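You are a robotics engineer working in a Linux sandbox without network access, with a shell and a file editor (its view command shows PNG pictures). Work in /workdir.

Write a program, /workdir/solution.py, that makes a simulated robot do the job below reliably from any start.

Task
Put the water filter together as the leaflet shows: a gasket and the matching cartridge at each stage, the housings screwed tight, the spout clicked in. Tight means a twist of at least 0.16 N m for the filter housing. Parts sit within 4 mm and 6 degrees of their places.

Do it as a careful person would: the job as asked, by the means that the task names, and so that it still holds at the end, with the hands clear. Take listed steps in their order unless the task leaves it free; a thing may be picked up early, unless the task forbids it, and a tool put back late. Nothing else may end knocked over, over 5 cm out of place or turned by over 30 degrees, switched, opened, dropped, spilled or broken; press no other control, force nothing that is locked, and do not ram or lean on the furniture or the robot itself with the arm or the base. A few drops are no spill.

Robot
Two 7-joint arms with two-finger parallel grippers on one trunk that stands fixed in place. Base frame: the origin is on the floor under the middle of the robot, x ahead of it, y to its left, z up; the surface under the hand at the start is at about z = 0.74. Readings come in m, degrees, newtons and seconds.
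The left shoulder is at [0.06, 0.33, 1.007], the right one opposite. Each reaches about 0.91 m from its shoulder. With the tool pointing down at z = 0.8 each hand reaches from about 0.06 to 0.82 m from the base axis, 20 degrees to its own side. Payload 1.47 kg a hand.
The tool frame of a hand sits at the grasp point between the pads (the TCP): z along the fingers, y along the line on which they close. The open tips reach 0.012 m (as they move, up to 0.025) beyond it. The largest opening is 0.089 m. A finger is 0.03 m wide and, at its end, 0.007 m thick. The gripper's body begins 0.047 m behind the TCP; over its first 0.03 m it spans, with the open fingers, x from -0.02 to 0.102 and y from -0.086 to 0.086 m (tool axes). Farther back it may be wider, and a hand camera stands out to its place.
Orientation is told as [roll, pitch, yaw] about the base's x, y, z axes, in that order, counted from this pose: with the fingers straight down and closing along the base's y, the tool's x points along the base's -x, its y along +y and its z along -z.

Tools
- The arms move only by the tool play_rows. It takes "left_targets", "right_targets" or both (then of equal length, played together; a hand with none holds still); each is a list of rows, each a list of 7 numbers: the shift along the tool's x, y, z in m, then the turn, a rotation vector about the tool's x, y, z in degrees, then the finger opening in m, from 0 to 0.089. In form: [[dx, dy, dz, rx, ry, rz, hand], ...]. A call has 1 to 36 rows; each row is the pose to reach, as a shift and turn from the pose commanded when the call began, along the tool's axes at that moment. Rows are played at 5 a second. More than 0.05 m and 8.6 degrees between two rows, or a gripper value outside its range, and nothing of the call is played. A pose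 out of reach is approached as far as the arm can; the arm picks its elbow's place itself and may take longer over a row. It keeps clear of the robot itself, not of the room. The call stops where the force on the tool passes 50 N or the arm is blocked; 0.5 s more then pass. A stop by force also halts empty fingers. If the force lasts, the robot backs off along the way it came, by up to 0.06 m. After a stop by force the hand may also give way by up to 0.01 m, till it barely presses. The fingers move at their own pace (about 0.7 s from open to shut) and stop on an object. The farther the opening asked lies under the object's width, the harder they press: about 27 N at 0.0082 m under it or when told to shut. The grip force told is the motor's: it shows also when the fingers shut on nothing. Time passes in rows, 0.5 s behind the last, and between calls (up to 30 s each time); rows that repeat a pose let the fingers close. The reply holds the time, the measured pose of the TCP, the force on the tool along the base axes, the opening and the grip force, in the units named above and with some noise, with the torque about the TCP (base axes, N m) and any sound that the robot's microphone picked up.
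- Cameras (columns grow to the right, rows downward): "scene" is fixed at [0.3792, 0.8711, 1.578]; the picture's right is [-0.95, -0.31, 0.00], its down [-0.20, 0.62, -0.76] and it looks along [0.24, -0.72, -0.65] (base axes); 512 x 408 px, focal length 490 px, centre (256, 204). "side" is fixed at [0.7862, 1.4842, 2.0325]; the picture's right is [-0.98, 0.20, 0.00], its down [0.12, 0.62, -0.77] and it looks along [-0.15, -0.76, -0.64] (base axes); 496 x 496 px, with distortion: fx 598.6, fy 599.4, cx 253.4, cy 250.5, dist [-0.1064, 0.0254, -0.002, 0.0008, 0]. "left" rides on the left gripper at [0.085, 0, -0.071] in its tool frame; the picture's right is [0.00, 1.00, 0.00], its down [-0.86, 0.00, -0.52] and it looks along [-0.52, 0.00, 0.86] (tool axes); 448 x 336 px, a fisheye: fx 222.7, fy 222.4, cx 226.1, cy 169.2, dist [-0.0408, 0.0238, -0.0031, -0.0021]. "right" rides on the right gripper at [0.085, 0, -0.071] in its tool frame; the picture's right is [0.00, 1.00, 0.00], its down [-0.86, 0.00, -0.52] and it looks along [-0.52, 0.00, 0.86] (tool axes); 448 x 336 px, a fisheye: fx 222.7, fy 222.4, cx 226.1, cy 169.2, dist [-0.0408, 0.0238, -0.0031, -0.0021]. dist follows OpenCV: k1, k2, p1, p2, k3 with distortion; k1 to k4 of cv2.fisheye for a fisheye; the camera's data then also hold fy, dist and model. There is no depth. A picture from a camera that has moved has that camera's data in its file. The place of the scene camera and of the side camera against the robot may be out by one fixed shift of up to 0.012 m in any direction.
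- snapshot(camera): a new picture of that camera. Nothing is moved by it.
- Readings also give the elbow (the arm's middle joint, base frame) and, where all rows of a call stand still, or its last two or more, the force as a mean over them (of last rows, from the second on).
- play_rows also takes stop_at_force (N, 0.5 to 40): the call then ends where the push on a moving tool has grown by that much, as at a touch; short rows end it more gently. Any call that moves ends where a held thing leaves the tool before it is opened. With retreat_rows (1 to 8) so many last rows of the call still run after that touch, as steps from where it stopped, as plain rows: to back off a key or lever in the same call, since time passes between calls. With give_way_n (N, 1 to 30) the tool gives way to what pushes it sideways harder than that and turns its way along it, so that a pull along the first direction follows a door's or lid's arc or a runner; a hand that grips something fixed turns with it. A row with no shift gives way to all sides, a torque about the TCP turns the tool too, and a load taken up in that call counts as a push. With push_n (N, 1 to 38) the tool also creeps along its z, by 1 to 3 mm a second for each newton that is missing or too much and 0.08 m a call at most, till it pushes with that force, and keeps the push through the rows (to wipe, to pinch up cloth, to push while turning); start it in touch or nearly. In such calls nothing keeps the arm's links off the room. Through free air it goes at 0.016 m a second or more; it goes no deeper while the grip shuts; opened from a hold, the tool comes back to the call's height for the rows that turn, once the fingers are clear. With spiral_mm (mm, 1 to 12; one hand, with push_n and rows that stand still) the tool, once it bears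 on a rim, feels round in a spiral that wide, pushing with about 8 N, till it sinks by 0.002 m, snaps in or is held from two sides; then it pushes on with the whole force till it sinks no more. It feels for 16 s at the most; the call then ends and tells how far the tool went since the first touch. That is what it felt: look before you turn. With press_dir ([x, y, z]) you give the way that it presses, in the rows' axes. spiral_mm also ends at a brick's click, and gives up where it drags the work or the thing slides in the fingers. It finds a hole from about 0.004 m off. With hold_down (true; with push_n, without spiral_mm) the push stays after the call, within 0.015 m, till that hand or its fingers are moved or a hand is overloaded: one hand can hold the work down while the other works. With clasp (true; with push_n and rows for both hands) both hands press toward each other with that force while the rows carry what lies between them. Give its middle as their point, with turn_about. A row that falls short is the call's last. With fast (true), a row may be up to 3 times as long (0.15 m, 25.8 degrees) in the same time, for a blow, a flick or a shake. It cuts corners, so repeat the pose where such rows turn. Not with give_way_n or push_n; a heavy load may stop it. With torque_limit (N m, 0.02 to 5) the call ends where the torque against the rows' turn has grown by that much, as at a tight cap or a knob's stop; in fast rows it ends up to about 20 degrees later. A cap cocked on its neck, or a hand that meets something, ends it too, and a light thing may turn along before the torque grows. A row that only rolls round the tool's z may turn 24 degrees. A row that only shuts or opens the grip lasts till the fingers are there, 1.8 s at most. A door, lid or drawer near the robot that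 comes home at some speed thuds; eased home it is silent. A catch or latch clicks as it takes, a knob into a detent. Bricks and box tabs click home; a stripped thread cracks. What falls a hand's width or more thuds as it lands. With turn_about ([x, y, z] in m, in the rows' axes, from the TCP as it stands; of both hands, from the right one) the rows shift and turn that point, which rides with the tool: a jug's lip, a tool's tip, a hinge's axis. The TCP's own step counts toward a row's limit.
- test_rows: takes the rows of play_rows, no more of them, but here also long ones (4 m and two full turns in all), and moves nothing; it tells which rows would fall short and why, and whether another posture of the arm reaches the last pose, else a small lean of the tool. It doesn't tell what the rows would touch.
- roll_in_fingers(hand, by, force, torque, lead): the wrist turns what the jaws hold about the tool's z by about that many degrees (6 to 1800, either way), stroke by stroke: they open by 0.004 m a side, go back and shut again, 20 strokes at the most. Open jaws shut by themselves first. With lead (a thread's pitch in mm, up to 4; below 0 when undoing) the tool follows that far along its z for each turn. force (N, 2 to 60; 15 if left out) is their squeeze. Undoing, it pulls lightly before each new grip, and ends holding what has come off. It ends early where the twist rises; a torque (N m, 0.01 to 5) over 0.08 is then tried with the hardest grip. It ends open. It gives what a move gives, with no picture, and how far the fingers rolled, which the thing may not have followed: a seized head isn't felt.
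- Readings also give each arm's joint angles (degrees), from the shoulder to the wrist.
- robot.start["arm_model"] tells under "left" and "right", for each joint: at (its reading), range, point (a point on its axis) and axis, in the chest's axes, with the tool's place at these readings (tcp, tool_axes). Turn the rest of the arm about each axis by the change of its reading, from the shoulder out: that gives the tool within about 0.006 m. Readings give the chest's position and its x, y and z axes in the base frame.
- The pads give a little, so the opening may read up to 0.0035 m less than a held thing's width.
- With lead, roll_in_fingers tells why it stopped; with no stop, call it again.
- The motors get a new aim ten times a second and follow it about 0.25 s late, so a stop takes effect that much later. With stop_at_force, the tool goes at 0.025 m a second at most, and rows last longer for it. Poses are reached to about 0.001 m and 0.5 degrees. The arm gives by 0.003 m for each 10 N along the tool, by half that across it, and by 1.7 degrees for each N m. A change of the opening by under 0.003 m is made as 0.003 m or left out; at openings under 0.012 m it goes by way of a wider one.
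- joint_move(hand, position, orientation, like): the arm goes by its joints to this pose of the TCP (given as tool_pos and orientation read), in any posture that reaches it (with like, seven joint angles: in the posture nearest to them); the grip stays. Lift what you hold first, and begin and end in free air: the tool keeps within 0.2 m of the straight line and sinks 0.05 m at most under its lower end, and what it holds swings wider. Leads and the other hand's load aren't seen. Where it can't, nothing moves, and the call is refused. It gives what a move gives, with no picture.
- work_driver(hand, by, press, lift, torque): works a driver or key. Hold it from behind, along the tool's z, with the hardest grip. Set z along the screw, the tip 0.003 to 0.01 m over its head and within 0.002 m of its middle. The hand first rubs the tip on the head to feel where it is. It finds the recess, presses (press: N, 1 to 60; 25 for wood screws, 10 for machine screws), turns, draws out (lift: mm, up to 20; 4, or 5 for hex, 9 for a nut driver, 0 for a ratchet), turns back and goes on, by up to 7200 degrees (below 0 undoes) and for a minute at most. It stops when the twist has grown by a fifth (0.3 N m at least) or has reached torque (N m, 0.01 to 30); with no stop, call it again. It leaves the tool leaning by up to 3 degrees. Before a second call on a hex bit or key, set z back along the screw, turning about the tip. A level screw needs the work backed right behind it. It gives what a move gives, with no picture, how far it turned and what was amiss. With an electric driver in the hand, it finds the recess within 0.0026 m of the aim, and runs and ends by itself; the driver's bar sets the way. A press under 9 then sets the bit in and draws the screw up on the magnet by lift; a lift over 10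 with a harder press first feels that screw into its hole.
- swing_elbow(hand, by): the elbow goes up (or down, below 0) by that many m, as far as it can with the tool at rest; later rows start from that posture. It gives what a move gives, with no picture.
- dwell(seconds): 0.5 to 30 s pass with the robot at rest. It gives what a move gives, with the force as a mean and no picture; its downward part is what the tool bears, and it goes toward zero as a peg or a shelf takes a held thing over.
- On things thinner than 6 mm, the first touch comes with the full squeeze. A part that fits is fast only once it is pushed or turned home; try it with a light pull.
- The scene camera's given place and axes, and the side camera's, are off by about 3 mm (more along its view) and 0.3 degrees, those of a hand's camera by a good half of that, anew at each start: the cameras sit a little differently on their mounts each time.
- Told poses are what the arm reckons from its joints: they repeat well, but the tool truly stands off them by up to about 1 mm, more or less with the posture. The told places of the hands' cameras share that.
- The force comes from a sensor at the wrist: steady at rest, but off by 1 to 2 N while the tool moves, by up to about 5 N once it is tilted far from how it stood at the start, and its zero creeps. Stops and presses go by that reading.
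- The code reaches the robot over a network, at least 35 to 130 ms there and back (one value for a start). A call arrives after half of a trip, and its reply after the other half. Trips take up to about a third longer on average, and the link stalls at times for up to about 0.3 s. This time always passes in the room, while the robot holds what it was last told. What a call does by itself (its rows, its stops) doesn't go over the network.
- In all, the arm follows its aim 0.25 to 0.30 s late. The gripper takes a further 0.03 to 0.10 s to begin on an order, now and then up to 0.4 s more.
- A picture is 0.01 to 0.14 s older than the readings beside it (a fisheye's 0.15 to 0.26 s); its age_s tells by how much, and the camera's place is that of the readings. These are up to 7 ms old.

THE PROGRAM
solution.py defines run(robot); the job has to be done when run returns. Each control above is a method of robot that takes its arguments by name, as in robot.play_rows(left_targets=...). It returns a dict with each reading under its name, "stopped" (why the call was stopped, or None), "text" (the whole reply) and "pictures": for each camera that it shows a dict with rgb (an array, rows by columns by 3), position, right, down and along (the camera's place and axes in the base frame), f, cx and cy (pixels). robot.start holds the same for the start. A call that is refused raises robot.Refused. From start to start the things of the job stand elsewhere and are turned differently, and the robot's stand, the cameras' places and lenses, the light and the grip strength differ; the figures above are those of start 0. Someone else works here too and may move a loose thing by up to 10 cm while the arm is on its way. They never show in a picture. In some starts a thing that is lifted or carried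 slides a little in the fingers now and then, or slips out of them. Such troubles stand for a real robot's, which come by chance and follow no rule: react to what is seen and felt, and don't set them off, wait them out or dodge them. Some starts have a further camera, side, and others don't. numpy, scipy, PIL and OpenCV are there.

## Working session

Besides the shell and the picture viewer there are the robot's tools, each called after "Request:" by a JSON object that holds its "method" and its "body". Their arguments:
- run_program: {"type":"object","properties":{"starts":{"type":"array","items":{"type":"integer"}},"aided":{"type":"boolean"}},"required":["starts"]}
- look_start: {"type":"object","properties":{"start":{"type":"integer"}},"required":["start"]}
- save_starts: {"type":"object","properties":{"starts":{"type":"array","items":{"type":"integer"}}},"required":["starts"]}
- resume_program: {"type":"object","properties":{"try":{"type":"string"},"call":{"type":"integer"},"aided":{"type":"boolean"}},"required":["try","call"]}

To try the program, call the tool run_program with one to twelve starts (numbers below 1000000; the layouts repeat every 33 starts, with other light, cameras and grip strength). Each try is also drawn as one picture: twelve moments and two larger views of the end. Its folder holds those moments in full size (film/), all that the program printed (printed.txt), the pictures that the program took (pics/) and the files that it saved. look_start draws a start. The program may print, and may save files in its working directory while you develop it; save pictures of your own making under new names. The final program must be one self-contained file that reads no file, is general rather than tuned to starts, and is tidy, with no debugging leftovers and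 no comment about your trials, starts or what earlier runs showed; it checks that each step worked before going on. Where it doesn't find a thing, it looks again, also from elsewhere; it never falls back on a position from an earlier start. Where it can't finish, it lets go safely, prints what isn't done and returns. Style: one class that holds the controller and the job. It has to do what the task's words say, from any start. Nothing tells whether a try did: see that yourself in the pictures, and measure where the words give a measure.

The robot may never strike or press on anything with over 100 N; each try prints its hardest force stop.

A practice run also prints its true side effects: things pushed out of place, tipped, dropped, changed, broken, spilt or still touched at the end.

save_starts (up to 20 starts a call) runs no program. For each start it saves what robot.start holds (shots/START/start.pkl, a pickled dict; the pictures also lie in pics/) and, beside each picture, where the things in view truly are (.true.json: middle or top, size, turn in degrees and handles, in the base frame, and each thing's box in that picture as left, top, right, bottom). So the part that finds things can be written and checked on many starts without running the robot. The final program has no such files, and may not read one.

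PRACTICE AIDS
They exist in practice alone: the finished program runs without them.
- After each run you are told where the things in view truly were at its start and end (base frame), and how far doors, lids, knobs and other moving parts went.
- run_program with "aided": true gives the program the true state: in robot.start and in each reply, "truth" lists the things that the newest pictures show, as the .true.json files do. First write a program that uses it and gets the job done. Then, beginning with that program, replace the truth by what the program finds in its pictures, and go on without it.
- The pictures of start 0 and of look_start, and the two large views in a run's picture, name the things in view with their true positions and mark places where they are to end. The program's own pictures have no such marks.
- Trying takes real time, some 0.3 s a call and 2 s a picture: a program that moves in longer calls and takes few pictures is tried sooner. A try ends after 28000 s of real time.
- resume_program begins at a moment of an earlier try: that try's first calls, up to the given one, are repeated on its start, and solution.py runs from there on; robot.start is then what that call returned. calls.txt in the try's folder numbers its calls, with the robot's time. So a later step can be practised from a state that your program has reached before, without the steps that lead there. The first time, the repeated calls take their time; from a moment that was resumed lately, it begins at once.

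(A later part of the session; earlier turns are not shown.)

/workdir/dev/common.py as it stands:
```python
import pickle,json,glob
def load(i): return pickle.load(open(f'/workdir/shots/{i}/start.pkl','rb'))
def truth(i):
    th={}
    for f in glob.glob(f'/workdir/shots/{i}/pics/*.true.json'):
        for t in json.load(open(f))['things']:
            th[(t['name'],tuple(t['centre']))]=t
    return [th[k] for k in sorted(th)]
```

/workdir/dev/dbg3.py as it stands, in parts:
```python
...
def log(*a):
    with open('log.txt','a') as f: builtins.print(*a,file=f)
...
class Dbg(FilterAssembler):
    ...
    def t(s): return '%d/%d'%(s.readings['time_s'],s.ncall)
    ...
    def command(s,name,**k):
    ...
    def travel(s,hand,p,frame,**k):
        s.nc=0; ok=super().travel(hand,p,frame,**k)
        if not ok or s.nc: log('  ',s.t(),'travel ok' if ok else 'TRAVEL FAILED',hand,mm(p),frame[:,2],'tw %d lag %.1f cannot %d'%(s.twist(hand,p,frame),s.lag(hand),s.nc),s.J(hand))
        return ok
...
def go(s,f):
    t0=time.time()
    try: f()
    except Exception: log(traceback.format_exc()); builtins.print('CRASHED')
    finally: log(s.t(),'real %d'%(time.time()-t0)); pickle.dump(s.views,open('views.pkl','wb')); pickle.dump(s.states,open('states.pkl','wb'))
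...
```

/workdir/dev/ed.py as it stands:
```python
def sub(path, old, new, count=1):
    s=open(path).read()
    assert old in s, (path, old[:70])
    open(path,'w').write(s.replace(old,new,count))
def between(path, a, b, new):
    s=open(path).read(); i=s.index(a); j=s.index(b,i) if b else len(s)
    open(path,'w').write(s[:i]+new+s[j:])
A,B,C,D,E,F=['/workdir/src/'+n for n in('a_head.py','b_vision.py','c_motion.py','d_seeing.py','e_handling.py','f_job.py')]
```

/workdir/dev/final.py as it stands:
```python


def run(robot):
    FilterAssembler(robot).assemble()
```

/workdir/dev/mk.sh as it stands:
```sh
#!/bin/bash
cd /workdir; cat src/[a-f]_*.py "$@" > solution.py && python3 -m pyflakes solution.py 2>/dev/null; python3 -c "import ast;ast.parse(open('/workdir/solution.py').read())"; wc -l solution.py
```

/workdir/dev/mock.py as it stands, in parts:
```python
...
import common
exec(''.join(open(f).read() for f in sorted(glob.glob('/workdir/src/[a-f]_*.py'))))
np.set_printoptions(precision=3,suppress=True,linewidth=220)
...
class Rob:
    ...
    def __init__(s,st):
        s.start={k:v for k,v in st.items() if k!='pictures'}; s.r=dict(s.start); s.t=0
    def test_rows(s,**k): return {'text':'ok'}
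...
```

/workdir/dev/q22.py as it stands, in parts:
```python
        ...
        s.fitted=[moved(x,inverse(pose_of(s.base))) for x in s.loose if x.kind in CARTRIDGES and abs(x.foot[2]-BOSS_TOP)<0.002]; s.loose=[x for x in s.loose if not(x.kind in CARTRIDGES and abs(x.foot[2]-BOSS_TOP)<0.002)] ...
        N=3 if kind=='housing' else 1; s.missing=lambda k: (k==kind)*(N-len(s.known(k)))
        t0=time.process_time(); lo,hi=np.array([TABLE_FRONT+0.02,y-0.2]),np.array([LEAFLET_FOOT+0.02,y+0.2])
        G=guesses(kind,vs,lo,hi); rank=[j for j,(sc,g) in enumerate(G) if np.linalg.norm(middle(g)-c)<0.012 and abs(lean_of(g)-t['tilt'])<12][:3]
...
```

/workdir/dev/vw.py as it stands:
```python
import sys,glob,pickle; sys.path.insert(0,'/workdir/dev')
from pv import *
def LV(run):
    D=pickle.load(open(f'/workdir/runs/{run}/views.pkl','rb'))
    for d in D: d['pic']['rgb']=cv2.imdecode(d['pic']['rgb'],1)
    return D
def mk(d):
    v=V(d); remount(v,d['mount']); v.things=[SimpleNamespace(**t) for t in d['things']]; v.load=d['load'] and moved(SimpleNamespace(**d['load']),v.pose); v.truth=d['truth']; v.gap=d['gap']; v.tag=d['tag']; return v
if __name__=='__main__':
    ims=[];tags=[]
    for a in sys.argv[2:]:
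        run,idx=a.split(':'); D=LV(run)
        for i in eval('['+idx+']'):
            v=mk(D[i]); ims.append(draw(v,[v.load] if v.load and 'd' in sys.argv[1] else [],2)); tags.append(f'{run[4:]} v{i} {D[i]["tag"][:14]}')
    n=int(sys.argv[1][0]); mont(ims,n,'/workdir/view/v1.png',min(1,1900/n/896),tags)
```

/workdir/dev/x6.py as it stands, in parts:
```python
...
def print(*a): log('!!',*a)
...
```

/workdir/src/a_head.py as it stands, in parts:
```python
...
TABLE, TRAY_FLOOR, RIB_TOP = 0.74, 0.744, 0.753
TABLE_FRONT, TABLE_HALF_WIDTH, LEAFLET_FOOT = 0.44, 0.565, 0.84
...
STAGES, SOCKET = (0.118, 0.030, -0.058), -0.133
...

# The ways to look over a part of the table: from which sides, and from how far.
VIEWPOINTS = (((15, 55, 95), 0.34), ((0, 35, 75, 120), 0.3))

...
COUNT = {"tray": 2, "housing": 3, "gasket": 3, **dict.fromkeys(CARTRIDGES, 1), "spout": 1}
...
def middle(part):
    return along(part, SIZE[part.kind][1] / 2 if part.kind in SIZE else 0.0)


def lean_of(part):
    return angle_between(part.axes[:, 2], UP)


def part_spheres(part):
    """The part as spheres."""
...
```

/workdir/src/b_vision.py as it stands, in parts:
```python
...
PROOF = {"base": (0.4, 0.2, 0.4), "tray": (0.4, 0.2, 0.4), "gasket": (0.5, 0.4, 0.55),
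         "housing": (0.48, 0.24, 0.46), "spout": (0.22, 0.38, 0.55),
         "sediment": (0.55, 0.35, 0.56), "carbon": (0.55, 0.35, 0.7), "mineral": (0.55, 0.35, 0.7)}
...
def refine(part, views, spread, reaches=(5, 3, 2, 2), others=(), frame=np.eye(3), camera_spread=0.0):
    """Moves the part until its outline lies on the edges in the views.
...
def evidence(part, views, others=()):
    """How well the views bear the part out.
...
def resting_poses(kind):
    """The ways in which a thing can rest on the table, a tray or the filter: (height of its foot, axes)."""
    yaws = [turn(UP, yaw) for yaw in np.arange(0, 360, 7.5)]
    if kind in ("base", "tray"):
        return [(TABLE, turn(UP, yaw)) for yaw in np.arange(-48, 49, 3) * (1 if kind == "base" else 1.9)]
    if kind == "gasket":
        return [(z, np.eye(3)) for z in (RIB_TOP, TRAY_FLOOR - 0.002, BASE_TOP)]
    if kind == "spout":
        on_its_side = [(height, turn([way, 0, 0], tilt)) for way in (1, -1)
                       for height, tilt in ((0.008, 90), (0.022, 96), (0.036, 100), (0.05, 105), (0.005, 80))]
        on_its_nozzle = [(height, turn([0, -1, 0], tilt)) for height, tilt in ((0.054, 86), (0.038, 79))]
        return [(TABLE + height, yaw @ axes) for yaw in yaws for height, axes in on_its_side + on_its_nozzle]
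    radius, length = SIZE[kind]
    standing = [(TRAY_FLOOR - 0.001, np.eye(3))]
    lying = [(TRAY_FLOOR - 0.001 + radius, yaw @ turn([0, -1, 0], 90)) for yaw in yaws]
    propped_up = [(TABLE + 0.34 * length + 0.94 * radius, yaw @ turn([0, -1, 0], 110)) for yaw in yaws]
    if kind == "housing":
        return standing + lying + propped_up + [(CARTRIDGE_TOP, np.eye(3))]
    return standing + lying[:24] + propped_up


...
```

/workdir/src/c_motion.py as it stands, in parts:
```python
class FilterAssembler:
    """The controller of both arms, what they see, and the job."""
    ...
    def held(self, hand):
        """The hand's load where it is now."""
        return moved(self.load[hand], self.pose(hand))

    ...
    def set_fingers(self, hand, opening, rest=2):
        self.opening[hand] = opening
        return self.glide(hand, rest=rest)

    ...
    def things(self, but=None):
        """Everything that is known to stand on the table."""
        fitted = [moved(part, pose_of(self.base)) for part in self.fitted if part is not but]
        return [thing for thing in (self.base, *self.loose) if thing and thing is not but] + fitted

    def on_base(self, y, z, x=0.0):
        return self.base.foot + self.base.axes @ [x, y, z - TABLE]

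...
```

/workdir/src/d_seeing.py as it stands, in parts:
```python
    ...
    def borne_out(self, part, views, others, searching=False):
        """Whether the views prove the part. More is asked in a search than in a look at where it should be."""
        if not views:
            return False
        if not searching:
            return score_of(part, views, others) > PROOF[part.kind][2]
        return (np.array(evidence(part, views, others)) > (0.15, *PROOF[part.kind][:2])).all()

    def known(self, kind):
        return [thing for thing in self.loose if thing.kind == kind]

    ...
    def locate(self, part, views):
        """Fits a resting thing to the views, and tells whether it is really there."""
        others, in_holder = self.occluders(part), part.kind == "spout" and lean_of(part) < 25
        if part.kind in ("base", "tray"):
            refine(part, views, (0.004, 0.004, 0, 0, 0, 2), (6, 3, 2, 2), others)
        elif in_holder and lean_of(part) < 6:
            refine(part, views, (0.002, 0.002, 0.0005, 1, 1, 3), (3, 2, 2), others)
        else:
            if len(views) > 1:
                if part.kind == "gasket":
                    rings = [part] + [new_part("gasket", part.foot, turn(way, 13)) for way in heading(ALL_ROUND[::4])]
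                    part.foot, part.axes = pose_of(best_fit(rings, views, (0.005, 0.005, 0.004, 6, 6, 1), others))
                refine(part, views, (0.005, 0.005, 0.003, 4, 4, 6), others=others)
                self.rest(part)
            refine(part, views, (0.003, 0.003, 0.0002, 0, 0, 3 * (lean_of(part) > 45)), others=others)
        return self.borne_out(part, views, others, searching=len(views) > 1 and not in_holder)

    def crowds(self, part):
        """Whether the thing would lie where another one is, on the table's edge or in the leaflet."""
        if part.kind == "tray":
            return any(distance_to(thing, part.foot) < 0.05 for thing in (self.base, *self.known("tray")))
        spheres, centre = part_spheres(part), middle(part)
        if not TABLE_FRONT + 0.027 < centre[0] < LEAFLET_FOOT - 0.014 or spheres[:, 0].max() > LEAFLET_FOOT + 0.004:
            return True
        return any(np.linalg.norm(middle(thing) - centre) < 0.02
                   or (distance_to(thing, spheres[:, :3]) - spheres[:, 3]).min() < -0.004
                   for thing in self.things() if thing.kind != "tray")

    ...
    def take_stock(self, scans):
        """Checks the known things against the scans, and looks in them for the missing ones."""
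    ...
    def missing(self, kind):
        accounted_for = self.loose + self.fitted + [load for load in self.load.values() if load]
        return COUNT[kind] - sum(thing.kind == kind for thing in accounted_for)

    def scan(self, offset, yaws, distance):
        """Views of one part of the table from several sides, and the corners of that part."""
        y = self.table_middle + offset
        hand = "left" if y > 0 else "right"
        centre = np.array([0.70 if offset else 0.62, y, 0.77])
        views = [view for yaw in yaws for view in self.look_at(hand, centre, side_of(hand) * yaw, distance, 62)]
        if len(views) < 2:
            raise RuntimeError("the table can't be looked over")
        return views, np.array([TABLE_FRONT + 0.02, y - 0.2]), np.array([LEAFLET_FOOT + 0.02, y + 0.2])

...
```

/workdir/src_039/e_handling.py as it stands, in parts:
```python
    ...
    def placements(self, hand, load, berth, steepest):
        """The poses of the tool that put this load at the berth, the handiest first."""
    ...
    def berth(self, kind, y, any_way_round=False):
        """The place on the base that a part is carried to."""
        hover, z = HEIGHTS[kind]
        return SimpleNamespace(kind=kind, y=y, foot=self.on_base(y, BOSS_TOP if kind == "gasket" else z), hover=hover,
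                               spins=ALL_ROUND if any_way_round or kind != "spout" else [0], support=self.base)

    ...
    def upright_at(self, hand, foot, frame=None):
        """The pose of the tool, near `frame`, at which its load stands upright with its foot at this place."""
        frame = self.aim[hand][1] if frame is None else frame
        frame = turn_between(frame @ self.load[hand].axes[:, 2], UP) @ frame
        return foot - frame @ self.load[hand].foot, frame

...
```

```bash
cd /workdir/dev; python3 - <<'EOF'
from ed import *
sub(D,'''        return (np.array(evidence(part, views, others)) > (0.15, *PROOF[part.kind][:2])).all()
''','''        (share, edges, contrast), (least_edges, least_contrast, _) = evidence(part, views, others), PROOF[part.kind]
        is_unmistakable = part.kind == "housing" and edges > 0.66
        return share > 0.15 and (is_unmistakable or edges > least_edges and contrast > least_contrast)
''')
sub(D,'''        spheres, centre = part_spheres(part), middle(part)
        if not TABLE_FRONT + 0.027 < centre[0] < LEAFLET_FOOT - 0.014 or''','''        spheres, centre, brink = part_spheres(part), middle(part), TABLE_FRONT + 0.027 - 0.022 * abs(part.axes[0, 2])
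        if not brink < centre[0] < LEAFLET_FOOT - 0.014 or''')
sub(D,'np.array([TABLE_FRONT + 0.02, y - 0.2])','np.array([TABLE_FRONT + 0.005, y - 0.2])')
sub(D,'def scan(self, offset, yaws, distance):','def scan(self, offset, yaws, distance, ahead):')
sub(D,'centre = np.array([0.70 if offset else 0.62, y, 0.77])','centre = np.array([ahead if offset else ahead - 0.08, y, 0.77])')
sub(A,'from which sides, and from how far.','from which sides, from how far, and at which x the camera aims.')
sub(A,'(((15, 55, 95), 0.34), ((0, 35, 75, 120), 0.3))','(((15, 55, 95), 0.34, 0.70), ((0, 35, 75, 120), 0.3, 0.63))')
sub(B,'(TABLE + 0.34 * length + 0.94 * radius, yaw','(TABLE + 0.32 * length + 0.94 * radius, yaw')
sub(D,'''                refine(part, views, (0.005, 0.005, 0.003, 4, 4, 6), others=others)
''','''                for _ in range(1 + (lean_of(part) > 45)):
                    refine(part, views, (0.005, 0.005, 0.003, 4, 4, 6), others=others)
''')
sub('/workdir/dev/q22.py','TABLE_FRONT+0.02','TABLE_FRONT+0.005')
sub('/workdir/dev/q22.py',"N=3 if kind=='housing' else 1; s.missing=lambda k: (k==kind)*(N-len(s.known(k)))","N=3 if kind=='housing' else 1; s.missing=lambda k: (k==kind)*(N+(N>1)-len(s.known(k)))")
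EOF
(python3 -W ignore q22.py find 042 > /tmp/f42.txt &  python3 -W ignore q22.py find 043 > /tmp/f43.txt; wait); cat /tmp/f42.txt /tmp/f43.txt | sed 's/|rk//; s/ pl 0\/0//g'
```

```text
0|67|3|hou|[558, 91, 787]|111|[4]|* e2 t110 pl 26/10
0|76|4|hou|[558, 91, 787]|111|[5]|* e1 t111 pl 26/10
0|95|3|hou|[555, 154, 786]|109|[0]|* e1 t109 pl 32/12
0|98|3|hou|[555, 154, 786]|109|[5]| e2 t106
0|98|3|hou|[634, 213, 783]|106|[0]|* e2 t106 pl 12/5
0|104|4|hou|[555, 154, 786]|109|[0]|* e1 t110 pl 32/12
0|108|4|hou|[555, 154, 786]|109|[116]| e2 t106|* e1 t110 pl 32/12
0|108|4|hou|[634, 213, 783]|106|[0]|* e2 t106 pl 6/3| e1 t110
10|23|3|min|[563, 462, 758]|90|[0]|* e3 t91 pl 19/10
10|106|3|hou|[466, 431, 768]|91|[0]|* e1 t90 pl 22/13
10|120|3|hou|[637, 167, 807]|25|[]
10|123|3|hou|[637, 167, 807]|25|[]
10|129|4|hou|[637, 167, 807]|25|[]
10|133|4|hou|[637, 167, 807]|25|[]
12|47|3|hou|[666, 119, 806]|159|[]
12|50|3|hou|[666, 119, 806]|159|[]
12|56|4|hou|[666, 119, 806]|159|[]
12|60|4|hou|[666, 119, 806]|159|[]
12|95|3|hou|[557, 64, 787]|110|[2]|* e1 t111 pl 26/14
12|104|4|hou|[557, 64, 787]|110|[5]|* e2 t109 pl 24/14
14|85|3|hou|[548, 16, 785]|109|[0]|* e1 t109 pl 30/14
14|94|4|hou|[548, 16, 785]|109|[3]|* e1 t109 pl 30/14
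17|61|3|hou|[458, 58, 768]|91|[3]|* e3 t92 pl 44/27
17|64|3|hou|[458, 58, 768]|91|[52]|* e3 t91 pl 44/27
17|70|4|hou|[458, 58, 768]|91|[10]|* e1 t91 pl 44/27
17|74|4|hou|[458, 58, 768]|91|[26]|* e4 t92 pl 44/27
17|85|3|hou|[550, 13, 785]|108|[0]|* e2 t108| e3 t88
17|94|4|hou|[550, 13, 785]|108|[0]|* e1 t109 pl 32/6
6|37|3|hou|[485, 174, 769]|90|[3]|* e4 t89 pl 48/30
6|46|3|hou|[485, 174, 769]|90|[110]
6|52|4|hou|[485, 174, 769]|90|[4]|* e4 t90 pl 48/30
6|56|4|hou|[485, 174, 769]|90|[0]|* e2 t90 pl 40/22
6|67|3|hou|[459, 162, 768]|91|[74]| e2 t89|* e4 t89 pl 36/17
6|67|3|hou|[534, 46, 769]|90|[1]|* e2 t89 pl 38/29
6|77|3|hou|[459, 162, 768]|90|[]| e2 t90
6|77|3|hou|[523, 221, 769]|90|[0]|* e2 t90 pl 42/29
6|86|4|hou|[459, 162, 768]|90|[156]| e2 t90
6|86|4|hou|[523, 221, 769]|90|[0]|* e2 t90 pl 40/27
6|90|4|hou|[459, 162, 768]|90|[16]|* e4 t90 pl 46/27
6|109|3|hou|[451, 156, 768]|90|[41]
6|112|3|hou|[451, 156, 768]|90|[]| e1 t110
6|112|3|hou|[595, 199, 786]|110|[0]|* e1 t110 pl 15/6
6|118|4|hou|[451, 156, 768]|90|[23]
6|122|4|hou|[451, 156, 768]|90|[]| e1 t110
6|122|4|hou|[595, 199, 786]|110|[0]|* e1 t110 pl 15/6
0|41|3|hou|[636, 93, 910]|91|[]
0|50|4|hou|[636, 93, 910]|91|[]
0|89|3|hou|[740, -148, 786]|109|[0]|* e5 t109
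0|89|3|hou|[567, -156, 790]|114|[20]| e5 t109
10|30|3|min|[518, 198, 758]|90|[5]|* e1 t88 pl 38/24
12|65|3|hou|[794, -44, 769]|90|[29]
12|74|4|hou|[794, -44, 769]|90|[30]
12|96|3|hou|[712, 199, 777]|94|[0]|* e3 t95 pl 16/8
14|28|3|car|[496, 126, 758]|90|[0]|* e1 t91 pl 42/20
14|72|3|hou|[908, 168, 769]|90|[]
14|75|3|hou|[908, 168, 769]|90|[]
14|81|4|hou|[908, 168, 769]|90|[]
14|85|4|hou|[908, 168, 769]|90|[]
14|96|3|hou|[752, -40, 784]|107|[2]|* e1 t107| e2 t114
14|96|3|hou|[566, -161, 789]|114|[6]| e1 t107|* e2 t114 pl 32/12
17|61|3|hou|[509, 220, 769]|90|[0]|* e3 t88 pl 42/29
17|67|3|hou|[540, 142, 769]|90|[3]|* e2 t89 pl 24/16
17|84|3|hou|[627, 119, 781]|90|[3]|* e2 t90 pl 12/0
23|6|3|hou|[673, -424, 773]|90|[2]| e5 t0| e4 t0|* e2 t89 pl 7/4
23|60|3|hou|[660, 194, 792]|102|[0]|* e2 t103 pl 16/11
23|73|3|hou|[661, 199, 791]|103|[3]| e2 t90|* e2 t104 pl 15/9
23|73|3|hou|[460, 323, 768]|89|[1]|* e2 t90 pl 24/13
23|83|4|hou|[661, 199, 791]|103|[1]| e2 t90|* e2 t103 pl 15/8
23|83|4|hou|[460, 323, 768]|89|[0]|* e2 t90 pl 24/13
23|87|4|hou|[673, -424, 773]|90|[0]|* e1 t90 pl 8/4
23|102|3|hou|[520, 277, 769]|90|[0]|* e2 t89| e2 t90
23|112|3|hou|[500, 277, 769]|89|[1]| e2 t90|* e3 t89 pl 12/12
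23|112|3|hou|[462, 340, 768]|89|[0]|* e2 t90| e3 t89
23|117|3|hou|[462, 347, 768]|89|[0]|* e2 t91 pl 2/0| e3 t89
25|6|3|hou|[715, -248, 773]|90|[2]| e4 t0| e4 t0|* e2 t90 pl 20/15
25|50|4|hou|[715, -248, 773]|90|[1]|* e2 t90 pl 7/3
25|61|3|hou|[814, -44, 769]|90|[7]
25|70|4|hou|[814, -44, 769]|90|[8]
25|89|3|hou|[744, -139, 785]|108|[27]
25|98|4|hou|[744, -139, 785]|108|[5]|* e1 t107
6|41|3|sed|[543, 87, 758]|90|[0]|* e2 t90 pl 34/12
6|90|3|hou|[723, -154, 789]|113|[1]|*GHOST e6 t113 pl 1/0
6|109|4|hou|[723, -154, 789]|113|[0]|* e3 t113 pl 1/0
6|124|3|hou|[535, -1, 769]|90|[0]|* e3 t89 pl 42/29
```

```bash
cd /workdir/dev; cat > q25.py <<'EOF'
import sys,pickle,time,glob,re; sys.path.insert(0,'/workdir/dev')
import common
from vw import mk
exec(''.join(open(f).read() for f in sorted(glob.glob('/workdir/src/[a-f]_*.py'))))
def mm(v): return '['+' '.join('%.0f'%(1000*x) for x in np.atleast_1d(v))+']'
class R:
    def __init__(s,i): s.start={k:v for k,v in common.load(i).items() if k!='pictures'}
F={}
for f in sorted(glob.glob('/workdir/runs/0[234]*/views.pkl')):
    if int(f.split('/')[-2][:3])>=25: F[f.split('/')[-2].split('_')[1]]=f if len(open(f.replace('views.pkl','log.txt')).read().split('survey'))>1 else F.get(f.split('/')[-2].split('_')[1])
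for f in [f for f in F.values() if f][int(sys.argv[1])::2]:
    run=f.split('/')[-2]; D=[d for d in pickle.load(open(f,'rb')) if d['tag'].startswith('survey')]
    r=[d for d in D if d['hand']=='right'][-3:]; l=[d for d in D if d['hand']=='left' and len(d['things'])==1][-3:]
    for d in r+l: d['pic']['rgb']=cv2.imdecode(d['pic']['rgb'],1)
    s=FilterAssembler(R(int(run.split('start')[1])%33)); s.base=mk(l[-1]).things[0]; s.table_middle=m=s.base.foot[1]
    scans=[([mk(d) for d in g],np.array([TABLE_FRONT+0.005,m+o-0.2]),np.array([LEAFLET_FOOT+0.02,m+o+0.2])) for g,o in((r,-0.35),(l,0.35))]
    t0=time.process_time(); s.take_stock(scans); T=[t for d in r+l for t in d['truth']]; bad=[]; worst=0
    for g in s.loose:
        if g.kind=='tray' or not T: continue
        c=middle(g)-0.028*g.axes[:,0]*(g.kind=='spout'); u=min((u for u in T if g.kind in u['name']),key=lambda u:np.linalg.norm(c-u['centre']),default=None)
        if u is None: continue
        e=np.linalg.norm(c-u['centre']); worst=max(worst,e); wrong=False
        if g.kind=='housing' and u['tilt']>45: wrong=abs(lean_of(g)-u['tilt'])>4
        if e>0.006 or wrong: bad.append((g.kind,mm(c-u['centre']),round(lean_of(g))))
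    print(run[9:],'cpu %.0f worst %.0f'%(time.process_time()-t0,worst*1000),[k for k in COUNT if s.missing(k)] or '',bad or '',end='; ',flush=True)
EOF
(python3 -W ignore q25.py 0 > /tmp/a.txt & python3 -W ignore q25.py 1 > /tmp/b.txt; wait); cat /tmp/a.txt /tmp/b.txt; sed -n 1,200p mock.py | head -120
```

```text
100 cpu 9 worst 2  ; 102 cpu 9 worst 1  ; 108 cpu 8 worst 3  ; 116 cpu 8 worst 2  ; 127 cpu 9 worst 4  ; 130 cpu 8 worst 2  ; 22 cpu 8 worst 2  ; 25 cpu 10 worst 2  ; 27 cpu 10 worst 1  ; 0 cpu 8 worst 1  ; 12 cpu 8 worst 2  ; 6 cpu 10 worst 2  ; 14 cpu 10 worst 2  ; 41 cpu 10 worst 2  ; 83 cpu 10 worst 2  ; 153 cpu 10 worst 2  ; 155 cpu 10 worst 1  ; 158 cpu 10 worst 2  ; 162 cpu 9 worst 2  ; 164 cpu 9 worst 2  ; 178 cpu 11 worst 2  ; 224 cpu 7 worst 2  ; 228 cpu 7 worst 2  ; 101 cpu 9 worst 2  ; 104 cpu 9 worst 3  ; 112 cpu 10 worst 2  ; 120 cpu 10 worst 2  ; 129 cpu 9 worst 2  ; 131 cpu 9 worst 2  ; 23 cpu 9 worst 2  ; 26 cpu 7 worst 3  ; 29 cpu 8 worst 3  ; 10 cpu 8 worst 2  ; 17 cpu 8 worst 2  ; 8 cpu 8 worst 2  ; 140 cpu 10 worst 2  ; 45 cpu 9 worst 2  ; 150 cpu 10 worst 3  ; 154 cpu 10 worst 2  ; 157 cpu 10 worst 2  ; 160 cpu 10 worst 2  ; 163 cpu 10 worst 2  ; 167 cpu 8 worst 4  ; 203 cpu 7 worst 4  ; 226 cpu 7 worst 2  ; import sys,time,glob; sys.path.insert(0,'/workdir/dev')
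import common
exec(''.join(open(f).read() for f in sorted(glob.glob('/workdir/src/[a-f]_*.py'))))
np.set_printoptions(precision=3,suppress=True,linewidth=220)
def wrapped(a): return (a+180)%360-180
class Rob:
    class Refused(Exception): pass
    def __init__(s,st):
        s.start={k:v for k,v in st.items() if k!='pictures'}; s.r=dict(s.start); s.t=0
    def test_rows(s,**k): return {'text':'ok'}
    def play_rows(s,**k):
        h='left' if 'left_targets' in k else 'right'; R=np.array(k[h+'_targets']); assert len(R)<=36
        d=np.diff(np.vstack([np.zeros(7),R]),axis=0); assert np.linalg.norm(d[:,:3],axis=1).max()<0.05
        rot=Rotation.from_rotvec(np.vstack([np.zeros(3),R[:,3:6]]),degrees=True); assert np.degrees((rot[:-1].inv()*rot[1:]).magnitude()).max()<8.6
        c=s.c; p,F=c.pose(h); tw=c.twist_now(h)
        for row in R:
            q=p+F@row[:3]; G=F@Rotation.from_rotvec(row[3:6],degrees=True).as_matrix(); tw+=wrapped(c.twist(h,q,G)-tw)
        s.set(h,q,G,tw); s.t+=0.2*len(R)+0.8
        g=R[-1,6]; w={v[1]:v[2] for v in OPENINGS.values()}; s.r[h+'_finger_gap']=0.054 if g==0.0335 and abs(q[0]-0.645)<0.02 and q[2]<0.825 and c.load[h] and abs(q[1]-c.table_middle)<0.14 else w.get(g,g); s.r[h+'_finger_force']=(3 if g==0.0335 else 20)*(g in w)
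        return dict(s.r,stopped=None,text='',time_s=s.t,heard='snap')
    def set(s,h,q,G,tw):
        s.r[h+'_tool_pos']=q; s.r[h+'_orientation']=Rotation.from_matrix(G@FINGERS_DOWN).as_euler('xyz',degrees=True); s.r[h+'_joint angles']=[0,0,0,90,0,65,(tw-180)*(1 if h=='left' else -1)]
    def roll_in_fingers(s,**k): s.t+=80; return dict(s.r,stopped='the twist at the wrist rose to the torque asked for',text='',**{'fingers rolled':1080})
class M(FilterAssembler):
    def look(s,h): return 1
    def check_base(s,h): return [1]
    def touch(s,h,level):
        s.shift(h,(level-s.held(h).foot[2])*UP); return 0.
    def locate(s,p,v): return True
    def inspect_load(s,h): return True
    def load_has_shifted(s,h,v): return False
    def seen_at(s,k,y,v): return s.seat(k,y)
    def sits(s,p,y): return True
    def survey(s): s.cartridges=list(CARTRIDGES)
    def lower(s,h,z,*a,**k):
        kind=s.load[h].kind; return super().lower(h,max(z,TABLE if z<TABLE else HEIGHTS[kind][1]),*a,**k)
    def close_on(s,h,kind,p,F):
        s.out.append('%s%s:%d'%('W' if kind==WALL else kind[0],h[0].upper(),angle_between(F[:,2],-UP))); super().close_on(h,kind,p,F)
    def set_down(s,h): s.out.append('RELAY(%d)'%angle_between(s.load[h].axes[:,2],-UP)); super().set_down(h)
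    def travel(s,h,p,F,**k):
        ok=super().travel(h,p,F,**k)
        if not ok: s.out.append('x')
        return ok
def world(i,rng):
    T=common.truth(i); out=[]
    for t in T:
        n=t['name']; c=np.array(t['centre'],float); k=next((k for k in SIZE if k in n),None)
        if k=='spout':
            p=new_part(k,at_height(c,0.743)+0.031*heading(t['yaw']+90),turn(UP,t['yaw']+90)@turn([0,-1,0],2)); ax=turn(UP,t['yaw']+90); out+=[p,new_part('tray',p.foot-ax@SPOUT_HOLDER,ax)]
        elif k=='gasket': out.append(new_part(k,at_height(c,RIB_TOP),turn(UP,t['yaw']+90)))
        elif k and t['tilt']<45: out.append(new_part(k,at_height(c,TRAY_FLOOR)))
        elif k: out.append(('L',k,c,t['yaw']))
    G=[p for p in out if getattr(p,'kind','')=='gasket']; m=np.mean([g.foot for g in G],0); out.append(new_part('tray',at_height(m,TABLE)+G[0].axes@[0.038,0,0],G[0].axes))
    P=[p for p in out if not isinstance(p,tuple)]
    for _,k,c,yaw in [p for p in out if isinstance(p,tuple)]:
        for _ in range(500):
            ax=turn(UP,rng.uniform(0,360) if len(sys.argv)>2 else yaw)@turn([0,-1,0],90); p=new_part(k,c-ax[:,2]*0.0605,ax); sp=part_spheres(p)
            if len(sys.argv)<3 or all((distance_to(q,sp[:,:3])-sp[:,3]).min()>(-0.003 if q.kind=='tray' else 0.003) for q in P): break
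        P.append(p)
    return P
BY={0:-.012,1:-.012,2:.088,3:.088,4:.088,8:.088,9:.038,11:.038,12:-.062,15:.088,16:.038,17:-.112,18:-.062,19:.038,31:-.112,32:-.062}
if __name__=='__main__':
  for i in eval(sys.argv[1]):
    rng=np.random.default_rng(i+1000*int(sys.argv[2]) if len(sys.argv)>2 else i)
    r=Rob(common.load(i)); c=M(r); r.c=c; c.out=[]; c.loose=world(i,rng); c.table_middle=BY.get(i,-.012); c.base=new_part('base',[.645,c.table_middle,TABLE])
    L=[round(bearing(p.axes[:,2])) for p in c.loose if lean_of(p)>45]
    t=time.process_time()
    try: c.assemble()
    except RuntimeError as e: c.out.append('FAIL '+str(e))
    print(i,L,'t %d cpu %d'%(r.t,time.process_time()-t),*c.out,flush=True)
```

```bash
cd /workdir/dev; cat > x7.py <<'EOF'

class X(Dbg):
    n=0; per={}
    def hover(s,hand,berth,*a):
        if not s.n: s.rng=np.random.default_rng(int(s.robot.start['pictures']['left']['rgb'].sum()))
        if berth.kind=='housing' and s.per.get(berth.y,0)<1+(berth.y==STAGES[0]):
            rng=s.rng; c=rng.choice(list('CCCL')); s.n+=1; s.per[berth.y]=s.per.get(berth.y,0)+1
            p={'C':s.on_base(berth.y,0.906,-rng.uniform(0.008,0.05)),'L':s.on_base(berth.y,rng.uniform(0.77,0.80),-0.12)}[c]
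            for _,frame in s.placements(hand,s.load[hand],berth,32)[:4]:
                if s.travel(hand,*s.upright_at(hand,p,frame)): break
            else: log('   CANNOT',c); return False
            before=[t['centre'] for t in s.robot.snapshot(camera='scene').get('truth',[]) if 'cartr' in t['name'] or abs(t['centre'][1]-s.table_middle)>0.2 or t['centre'][2]<0.7 or abs(t['centre'][2]-0.842)<0.005]; s.ncall+=2
            at=s.held(hand).foot; s.last_seen=at; s.load[hand]=None; s.set_fingers(hand,0.066); s.command('dwell',seconds=4.0)
            T=s.robot.snapshot(camera='scene').get('truth',[])
            log('   DROP',c,mm(at),'->',[(t['name'][:3],[int(1000*v) for v in t['centre']],t['tilt']) for t in T if ('housing' in t['name'] or 'cartr' in t['name']) and not any(np.linalg.norm(np.subtract(t['centre'],o))<0.004 for o in before)])
            raise RuntimeError('dropped')
        return super().hover(hand,berth,*a)
    def search(s,kind,near):
        try: super().search(kind,near)
        finally:
            if s.missing(kind): log('   LOST'); COUNT[kind]-=s.missing(kind)
    def fit_housing(s,i):
        if COUNT['housing']>i: super().fit_housing(i); log('   FITTED',i)
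    def steps(s): S=super().steps(); return S[:1]+S[4:7]+S[7:13:2]
def print(*a): log('!!',*a)
def run(robot):
    s=X(robot); go(s,s.assemble)
EOF
cd ..; dev/mk.sh dev/dbg3.py dev/x7.py
```

```text
1689 solution.py
```

Request:
{"method": "run_program", "body": {"starts": [0,6,10,12,17,14], "aided": true}}

```text
start 0: the program ran to its end; ended at 833 s after 533 calls; force stops 0; side effects: purifier jar1 on the floor; picture: runs/044_start0/film.png
truly, at the start (base frame, m): rubber gasket middle [0.667, 0.41, 0.755], turned -85.0 degrees; sediment cartridge middle [0.775, 0.302, 0.791], turned 160.0 degrees; rubber gasket middle [0.675, 0.322, 0.755], turned -85.0 degrees; carbon cartridge middle [0.767, 0.243, 0.791], turned -85.0 degrees; rubber gasket middle [0.684, 0.235, 0.755], turned -85.0 degrees; mineral cartridge middle [0.756, 0.437, 0.791], turned -18.0 degrees; filter housing middle [0.745, -0.277, 0.804], turned -84.0 degrees; filter housing middle [0.754, -0.364, 0.804], turned -84.0 degrees; filter housing middle [0.689, -0.474, 0.804], turned -34.0 degrees; gooseneck spout middle [0.64, -0.332, 0.837], turned -84.0 degrees; filter base middle [0.645, -0.012, 0.772], turned -90.0 degrees; parts tray middle [0.724, -0.367, 0.759], turned -84.0 degrees
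truly, at the end (base frame, m): rubber gasket middle [0.667, 0.41, 0.755], turned -85.0 degrees; sediment cartridge middle [0.645, 0.106, 0.835], turned 147.0 degrees; rubber gasket middle [0.675, 0.322, 0.755], turned -85.0 degrees; carbon cartridge middle [0.645, 0.018, 0.835], turned -107.0 degrees; rubber gasket middle [0.684, 0.235, 0.755], turned -85.0 degrees; mineral cartridge middle [0.645, -0.069, 0.835], turned -66.0 degrees; filter housing middle [0.077, 0.166, 0.074], turned 73.0 degrees; filter housing middle [0.577, 0.174, 0.029], turned 50.0 degrees; filter housing middle [0.645, 0.106, 0.844], turned 34.0 degrees; gooseneck spout middle [0.64, -0.332, 0.837], turned -84.0 degrees
truly, parts that move: tall freezer door turns from 0 (shut) to 112 (open) degrees: 0 at the start, 0 to 0 on the way, 0 at the end

start 6: the program ran to its end; ended at 823 s after 552 calls; force stops 0; side effects: none; picture: runs/044_start6/film.png
truly, at the start (base frame, m): rubber gasket middle [0.688, 0.406, 0.755], turned -92.0 degrees; sediment cartridge middle [0.769, 0.316, 0.791], turned -92.0 degrees; rubber gasket middle [0.685, 0.318, 0.755], turned -92.0 degrees; carbon cartridge middle [0.766, 0.228, 0.791], turned -92.0 degrees; rubber gasket middle [0.682, 0.23, 0.755], turned -92.0 degrees; mineral cartridge middle [0.772, 0.404, 0.791], turned -92.0 degrees; filter housing middle [0.76, -0.264, 0.804], turned -96.0 degrees; filter housing middle [0.769, -0.361, 0.804], turned -74.0 degrees; filter housing middle [0.743, -0.44, 0.804], turned -96.0 degrees; gooseneck spout middle [0.646, -0.298, 0.837], turned -95.0 degrees; filter base middle [0.645, -0.012, 0.772], turned -90.0 degrees
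truly, at the end (base frame, m): rubber gasket middle [0.688, 0.406, 0.755], turned -92.0 degrees; sediment cartridge middle [0.645, 0.107, 0.835], turned -134.0 degrees; rubber gasket middle [0.685, 0.318, 0.755], turned -92.0 degrees; carbon cartridge middle [0.646, 0.018, 0.835], turned -106.0 degrees; rubber gasket middle [0.682, 0.23, 0.755], turned -92.0 degrees; mineral cartridge middle [0.645, -0.07, 0.835], turned -135.0 degrees; filter housing middle [0.523, 0.089, 0.769], turned 87.0 degrees; filter housing middle [0.645, 0.106, 0.844], turned -169.0 degrees; filter housing middle [0.525, 0.001, 0.8], turned -72.0 degrees; gooseneck spout middle [0.646, -0.298, 0.837], turned -95.0 degrees

start 10: the program ran to its end; ended at 611 s after 414 calls; force stops 0; side effects: purifier jar1 on the floor; picture: runs/044_start10/film.png
truly, at the start (base frame, m): rubber gasket middle [0.668, 0.416, 0.755], turned -94.0 degrees; sediment cartridge middle [0.732, 0.338, 0.791], turned 84.0 degrees; rubber gasket middle [0.663, 0.328, 0.755], turned -94.0 degrees; carbon cartridge middle [0.741, 0.235, 0.791], turned -94.0 degrees; rubber gasket middle [0.657, 0.24, 0.755], turned -94.0 degrees; mineral cartridge middle [0.752, 0.411, 0.791], turned -94.0 degrees; filter housing middle [0.759, -0.251, 0.804], turned -97.0 degrees; filter housing middle [0.757, -0.349, 0.804], turned 82.0 degrees; filter housing middle [0.739, -0.426, 0.804], turned -97.0 degrees; gooseneck spout middle [0.645, -0.282, 0.837], turned -97.0 degrees
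truly, at the end (base frame, m): rubber gasket middle [0.668, 0.416, 0.755], turned -94.0 degrees; sediment cartridge middle [0.645, 0.106, 0.835], turned 59.0 degrees; rubber gasket middle [0.663, 0.328, 0.755], turned -94.0 degrees; carbon cartridge middle [0.645, 0.018, 0.835], turned -115.0 degrees; rubber gasket middle [0.657, 0.24, 0.755], turned -94.0 degrees; mineral cartridge middle [0.645, -0.07, 0.835], turned 178.0 degrees; filter housing middle [0.645, 0.106, 0.844], turned -77.0 degrees; filter housing middle [0.596, -0.151, 0.029], turned 102.0 degrees; filter housing middle [0.645, 0.018, 0.844], turned -90.0 degrees; gooseneck spout middle [0.645, -0.282, 0.837], turned -97.0 degrees

start 12: the program ran to its end; ended at 669 s after 464 calls; force stops 0; side effects: purifier jar0 on the floor; picture: runs/044_start12/film.png
truly, at the start (base frame, m): rubber gasket middle [0.67, 0.37, 0.755], turned -92.0 degrees; sediment cartridge middle [0.732, 0.303, 0.791], turned 145.0 degrees; rubber gasket middle [0.667, 0.282, 0.755], turned -92.0 degrees; carbon cartridge middle [0.751, 0.214, 0.791], turned 136.0 degrees; rubber gasket middle [0.663, 0.195, 0.755], turned -92.0 degrees; mineral cartridge middle [0.764, 0.383, 0.791], turned -87.0 degrees; filter housing middle [0.745, -0.293, 0.804], turned -179.0 degrees; filter housing middle [0.735, -0.391, 0.804], turned -90.0 degrees; filter housing middle [0.735, -0.479, 0.804], turned -90.0 degrees; gooseneck spout middle [0.625, -0.347, 0.837], turned -90.0 degrees; filter base middle [0.645, -0.062, 0.772], turned -90.0 degrees
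truly, at the end (base frame, m): rubber gasket middle [0.67, 0.37, 0.755], turned -92.0 degrees; sediment cartridge middle [0.644, 0.055, 0.835], turned 121.0 degrees; rubber gasket middle [0.667, 0.282, 0.755], turned -92.0 degrees; carbon cartridge middle [0.642, -0.037, 0.837], turned 126.0 degrees; rubber gasket middle [0.663, 0.195, 0.755], turned -92.0 degrees; mineral cartridge middle [0.645, -0.12, 0.835], turned -134.0 degrees; filter housing middle [0.692, 0.112, 0.029], turned 29.0 degrees; filter housing middle [0.645, 0.056, 0.844], turned 90.0 degrees; filter housing middle [0.614, -0.059, 0.914], turned -58.0 degrees; gooseneck spout middle [0.625, -0.347, 0.837], turned -90.0 degrees

start 17: the program ran to its end; ended at 802 s after 551 calls; force stops 0; side effects: purifier jar0 on the floor; purifier jar1 was dropped, not set down; purifier jar0 was dropped, not set down; picture: runs/044_start17/film.png
truly, at the start (base frame, m): rubber gasket middle [0.663, 0.304, 0.755], turned -90.0 degrees; sediment cartridge middle [0.728, 0.213, 0.791], turned 10.0 degrees; rubber gasket middle [0.663, 0.216, 0.755], turned -90.0 degrees; carbon cartridge middle [0.747, 0.128, 0.791], turned -90.0 degrees; rubber gasket middle [0.663, 0.128, 0.755], turned -90.0 degrees; mineral cartridge middle [0.732, 0.274, 0.791], turned -4.0 degrees; filter housing middle [0.756, -0.365, 0.804], turned -95.0 degrees; filter housing middle [0.749, -0.453, 0.804], turned -95.0 degrees; filter housing middle [0.741, -0.541, 0.804], turned -95.0 degrees; gooseneck spout middle [0.643, -0.4, 0.837], turned -95.0 degrees; parts tray middle [0.705, 0.216, 0.746], turned -90.0 degrees; filter base middle [0.645, -0.112, 0.772], turned -90.0 degrees
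truly, at the end (base frame, m): rubber gasket middle [0.663, 0.304, 0.755], turned -90.0 degrees; sediment cartridge middle [0.645, 0.007, 0.835], turned 14.0 degrees; rubber gasket middle [0.663, 0.216, 0.755], turned -90.0 degrees; carbon cartridge middle [0.645, -0.082, 0.835], turned -120.0 degrees; rubber gasket middle [0.663, 0.128, 0.755], turned -90.0 degrees; mineral cartridge middle [0.646, -0.17, 0.835], turned -95.0 degrees; filter housing middle [0.169, -0.484, 0.029], turned -67.0 degrees; filter housing middle [0.645, -0.082, 0.844], turned 46.0 degrees; filter housing middle [0.645, 0.006, 0.844], turned -105.0 degrees; gooseneck spout middle [0.643, -0.4, 0.837], turned -95.0 degrees

start 14: the program ran to its end; ended at 858 s after 583 calls; force stops 0; side effects: purifier jar2 on the floor; picture: runs/044_start14/film.png
truly, at the start (base frame, m): rubber gasket middle [0.667, 0.399, 0.755], turned -90.0 degrees; sediment cartridge middle [0.735, 0.311, 0.791], turned -172.0 degrees; rubber gasket middle [0.667, 0.311, 0.755], turned -90.0 degrees; carbon cartridge middle [0.75, 0.222, 0.791], turned -90.0 degrees; rubber gasket middle [0.666, 0.223, 0.755], turned -90.0 degrees; mineral cartridge middle [0.751, 0.398, 0.791], turned -90.0 degrees; filter housing middle [0.747, -0.231, 0.804], turned -124.0 degrees; filter housing middle [0.756, -0.334, 0.804], turned -85.0 degrees; filter housing middle [0.764, -0.421, 0.804], turned -85.0 degrees; gooseneck spout middle [0.642, -0.3, 0.837], turned -85.0 degrees
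truly, at the end (base frame, m): rubber gasket middle [0.667, 0.399, 0.755], turned -90.0 degrees; sediment cartridge middle [0.645, 0.106, 0.835], turned 172.0 degrees; rubber gasket middle [0.667, 0.311, 0.755], turned -90.0 degrees; carbon cartridge middle [0.646, 0.018, 0.835], turned -105.0 degrees; rubber gasket middle [0.666, 0.223, 0.755], turned -90.0 degrees; mineral cartridge middle [0.645, -0.069, 0.835], turned -134.0 degrees; filter housing middle [0.645, 0.018, 0.844], turned -97.0 degrees; filter housing middle [0.645, 0.106, 0.844], turned 52.0 degrees; filter housing middle [0.706, -0.193, 0.029], turned 169.0 degrees; gooseneck spout middle [0.642, -0.3, 0.837], turned -85.0 degrees
```

```bash
cd /workdir; dev/mk.sh dev/final.py; for s in 0 6 10 12 17 14; do echo "== $s"; grep -h "DROP\|LOST\|CANNOT\|FITTED\|!!\|TRAVEL\|Error\|grip .* housing" runs/044_start$s/log.txt | grep -v "dropped" | cut -c1-140 | uniq; done
```

```text
1592 solution.py
== 0
   243/163 grip right housing lean 18 twist 229 gap 0.058 27.5 miss [0.2 0.3 0.4] Fz 0.3
   DROP C [625.3 105.0 905.2] -> [('fil', [622, 105, 941], 5)]
   LOST
   426/279 grip right housing lean 18 twist 189 gap 0.0576 26.9 miss [0.0 0.3 0.6] Fz 0.5
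   DROP C [614.6 106.6 905.4] -> [('fil', [565, 66, 789], 114)]
   561/367 grip right housing lean 18 twist 200 gap 0.0576 26.5 miss [-0.1 -0.5 0.2] Fz 0.1
   FITTED 0
   628/404 grip left housing lean 39 twist 30 gap 0.0576 26.8 miss [-0.3 -0.2 -0.7] Fz 1.0
   679/433 grip left housing lean 10 twist 184 gap 0.058 27.0 miss [0.2 -0.5 0.7] Fz 0.0
   DROP L [524.2 18.4 799.3] -> [('fil', [577, 174, 29], 90)]
   LOST
!! Trouble: no housing is to be found.
!! The water filter is put together.
== 6
!! Trouble: the sediment slipped out of the fingers.
   318/225 grip right housing lean 18 twist 216 gap 0.058 27.9 miss [0.5 0.3 0.5] Fz 0.1
   DROP C [606.5 106.3 905.4] -> [('fil', [558, 91, 787], 110)]
   400/278 grip right housing lean 18 twist 241 gap 0.0577 27.7 miss [-0.7 0.4 1.2] Fz 0.6
   DROP C [636.7 105.0 905.7] -> [('sed', [639, 105, 837], 9), ('fil', [558, 91, 787], 110), ('fil', [605, 99, 912], 33)]
   LOST
   583/392 grip right housing lean 18 twist 200 gap 0.058 27.8 miss [-0.3 0.1 0.8] Fz 0.1
!! Trouble: the base is not where it was.
   648/433 grip left housing lean 0 twist 125 gap 0.0572 27.4 miss [-0.0 -0.5 0.7] Fz 0.9
!! Trouble: the housing doesn't go down to its seat.
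!! Not done: put on the left housing, put on the middle housing, put on the right housing.
== 10
!! Trouble: the mineral is not where it was.
   342/241 grip right housing lean 18 twist 198 gap 0.0576 27.7 miss [-0.6 -0.0 0.2] Fz 1.1
   DROP C [631.1 106.2 905.7] -> [('fil', [645, 106, 844], 0)]
   FITTED 0
   406/278 grip right housing lean 10 twist 221 gap 0.058 27.7 miss [0.5 -0.2 0.4] Fz 0.0
   DROP L [526.3 18.2 794.2] -> [('fil', [596, -151, 29], 90)]
   LOST
   571/393 grip right housing lean 10 twist 259 gap 0.058 27.7 miss [0.3 -0.8 0.7] Fz 0.8
   FITTED 1
!! The water filter is put together.
== 12
   253/167 grip right housing lean 10 twist 263 gap 0.0573 28.3 miss [0.0 -0.4 -0.3] Fz 0.3
   DROP L [523.4 56.4 790.0] -> [('fil', [692, 112, 29], 90)]
   LOST
   409/279 grip right housing lean 10 twist 241 gap 0.0576 28.1 miss [-0.3 -0.3 0.5] Fz 1.1
   DROP L [522.8 56.0 771.5] -> [('fil', [524, 57, 800], 0)]
   495/335 grip left housing lean 0 twist 60 gap 0.0573 28.0 miss [0.2 -0.3 0.2] Fz 0.8
   FITTED 0
   543/369 grip right housing lean 0 twist 207 gap 0.0579 28.0 miss [-0.3 0.3 -0.7] Fz 0.3
   DROP C [627.1 -33.6 905.8] -> [('car', [639, -31, 836], 8), ('fil', [595, -23, 912], 43)]
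   LOST
!! Trouble: no housing is to be found.
!! The water filter is put together.
== 17
   237/165 grip right housing lean 10 twist 256 gap 0.0579 22.8 miss [0.4 0.5 0.5] Fz 1.0
   DROP C [593.9 6.2 906.2] -> [('fil', [507, -97, 769], 90)]
   296/209 grip right housing lean 10 twist 232 gap 0.0579 22.7 miss [0.4 0.0 -0.3] Fz 0.7
   DROP C [606.8 6.2 905.7] -> [('fil', [508, -146, 769], 90), ('fil', [563, -45, 789], 113)]
   366/258 grip right housing lean 10 twist 208 gap 0.0579 22.5 miss [1.2 0.2 0.4] Fz 0.3
   FITTED 0
   423/293 grip left housing lean 38 twist 37 gap 0.0576 22.8 miss [-0.5 0.8 -0.3] Fz -0.4
   472/325 grip right housing lean 0 twist 39 gap 0.0573 23.1 miss [-0.4 0.4 0.5] Fz 0.1
   DROP C [594.6 -83.1 906.2] -> [('fil', [509, -234, 769], 90), ('fil', [478, -105, 768], 91)]
   530/368 grip right housing lean 45 twist 322 gap 0.0573 23.1 miss [0.5 -0.5 -0.1] Fz 2.6
   573/397 grip right housing lean 0 twist 174 gap 0.0573 22.9 miss [-0.2 -0.5 -0.2] Fz 0.7
   FITTED 1
   618/427 grip right housing lean 44 twist 165 gap 0.0579 22.7 miss [-0.0 -0.5 0.2] Fz -0.2
   659/454 grip right housing lean 0 twist 339 gap 0.0579 22.8 miss [0.1 -0.4 0.0] Fz 0.1
   DROP C [614.8 -169.4 906.2] -> [('fil', [169, -484, 29], 90)]
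   LOST
!! Trouble: no housing is to be found.
!! The water filter is put together.
== 14
   247/170 grip right housing lean 18 twist 192 gap 0.0572 27.9 miss [0.1 0.2 0.3] Fz 0.9
   DROP C [603.9 105.5 906.3] -> [('fil', [556, 32, 787], 111)]
   322/217 grip right housing lean 18 twist 250 gap 0.0576 27.9 miss [-0.0 0.6 0.3] Fz 1.1
   DROP C [619.8 105.2 906.0] -> [('fil', [556, 32, 787], 111), ('fil', [559, 122, 788], 111)]
   406/269 grip right housing lean 18 twist 193 gap 0.0576 28.5 miss [0.7 -0.1 0.6] Fz 1.3
   460/301 grip left housing lean 0 twist 56 gap 0.058 28.3 miss [-0.3 0.7 -0.4] Fz 0.5
!! Trouble: the housing slipped out of the fingers.
   520/341 grip left housing lean 21 twist 30 gap 0.0568 27.7 miss [-0.7 0.1 1.1] Fz 0.5
   566/371 grip left housing lean 0 twist 186 gap 0.0572 28.1 miss [-1.0 0.2 -0.2] Fz 0.8
   FITTED 0
   609/403 grip left housing lean 36 twist 205 gap 0.0576 28.1 miss [-0.5 -0.4 -0.8] Fz 0.7
   649/430 grip left housing lean 10 twist 25 gap 0.058 27.3 miss [-0.2 -0.2 0.5] Fz 1.2
   DROP C [613.7 17.8 905.6] -> [('fil', [610, 18, 942], 2), ('fil', [504, -150, 769], 90)]
   FITTED 1
   690/461 grip right housing lean 15 twist 60 gap 0.0576 28.3 miss [-0.2 0.2 -0.5] Fz 0.4
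   738/491 grip right housing lean 0 twist 174 gap 0.058 28.3 miss [-0.2 -0.4 0.7] Fz 0.8
   DROP C [629.0 -71.3 905.0] -> [('fil', [706, -193, 29], 90)]
   LOST
!! Trouble: no housing is to be found.
!! The water filter is put together.
```

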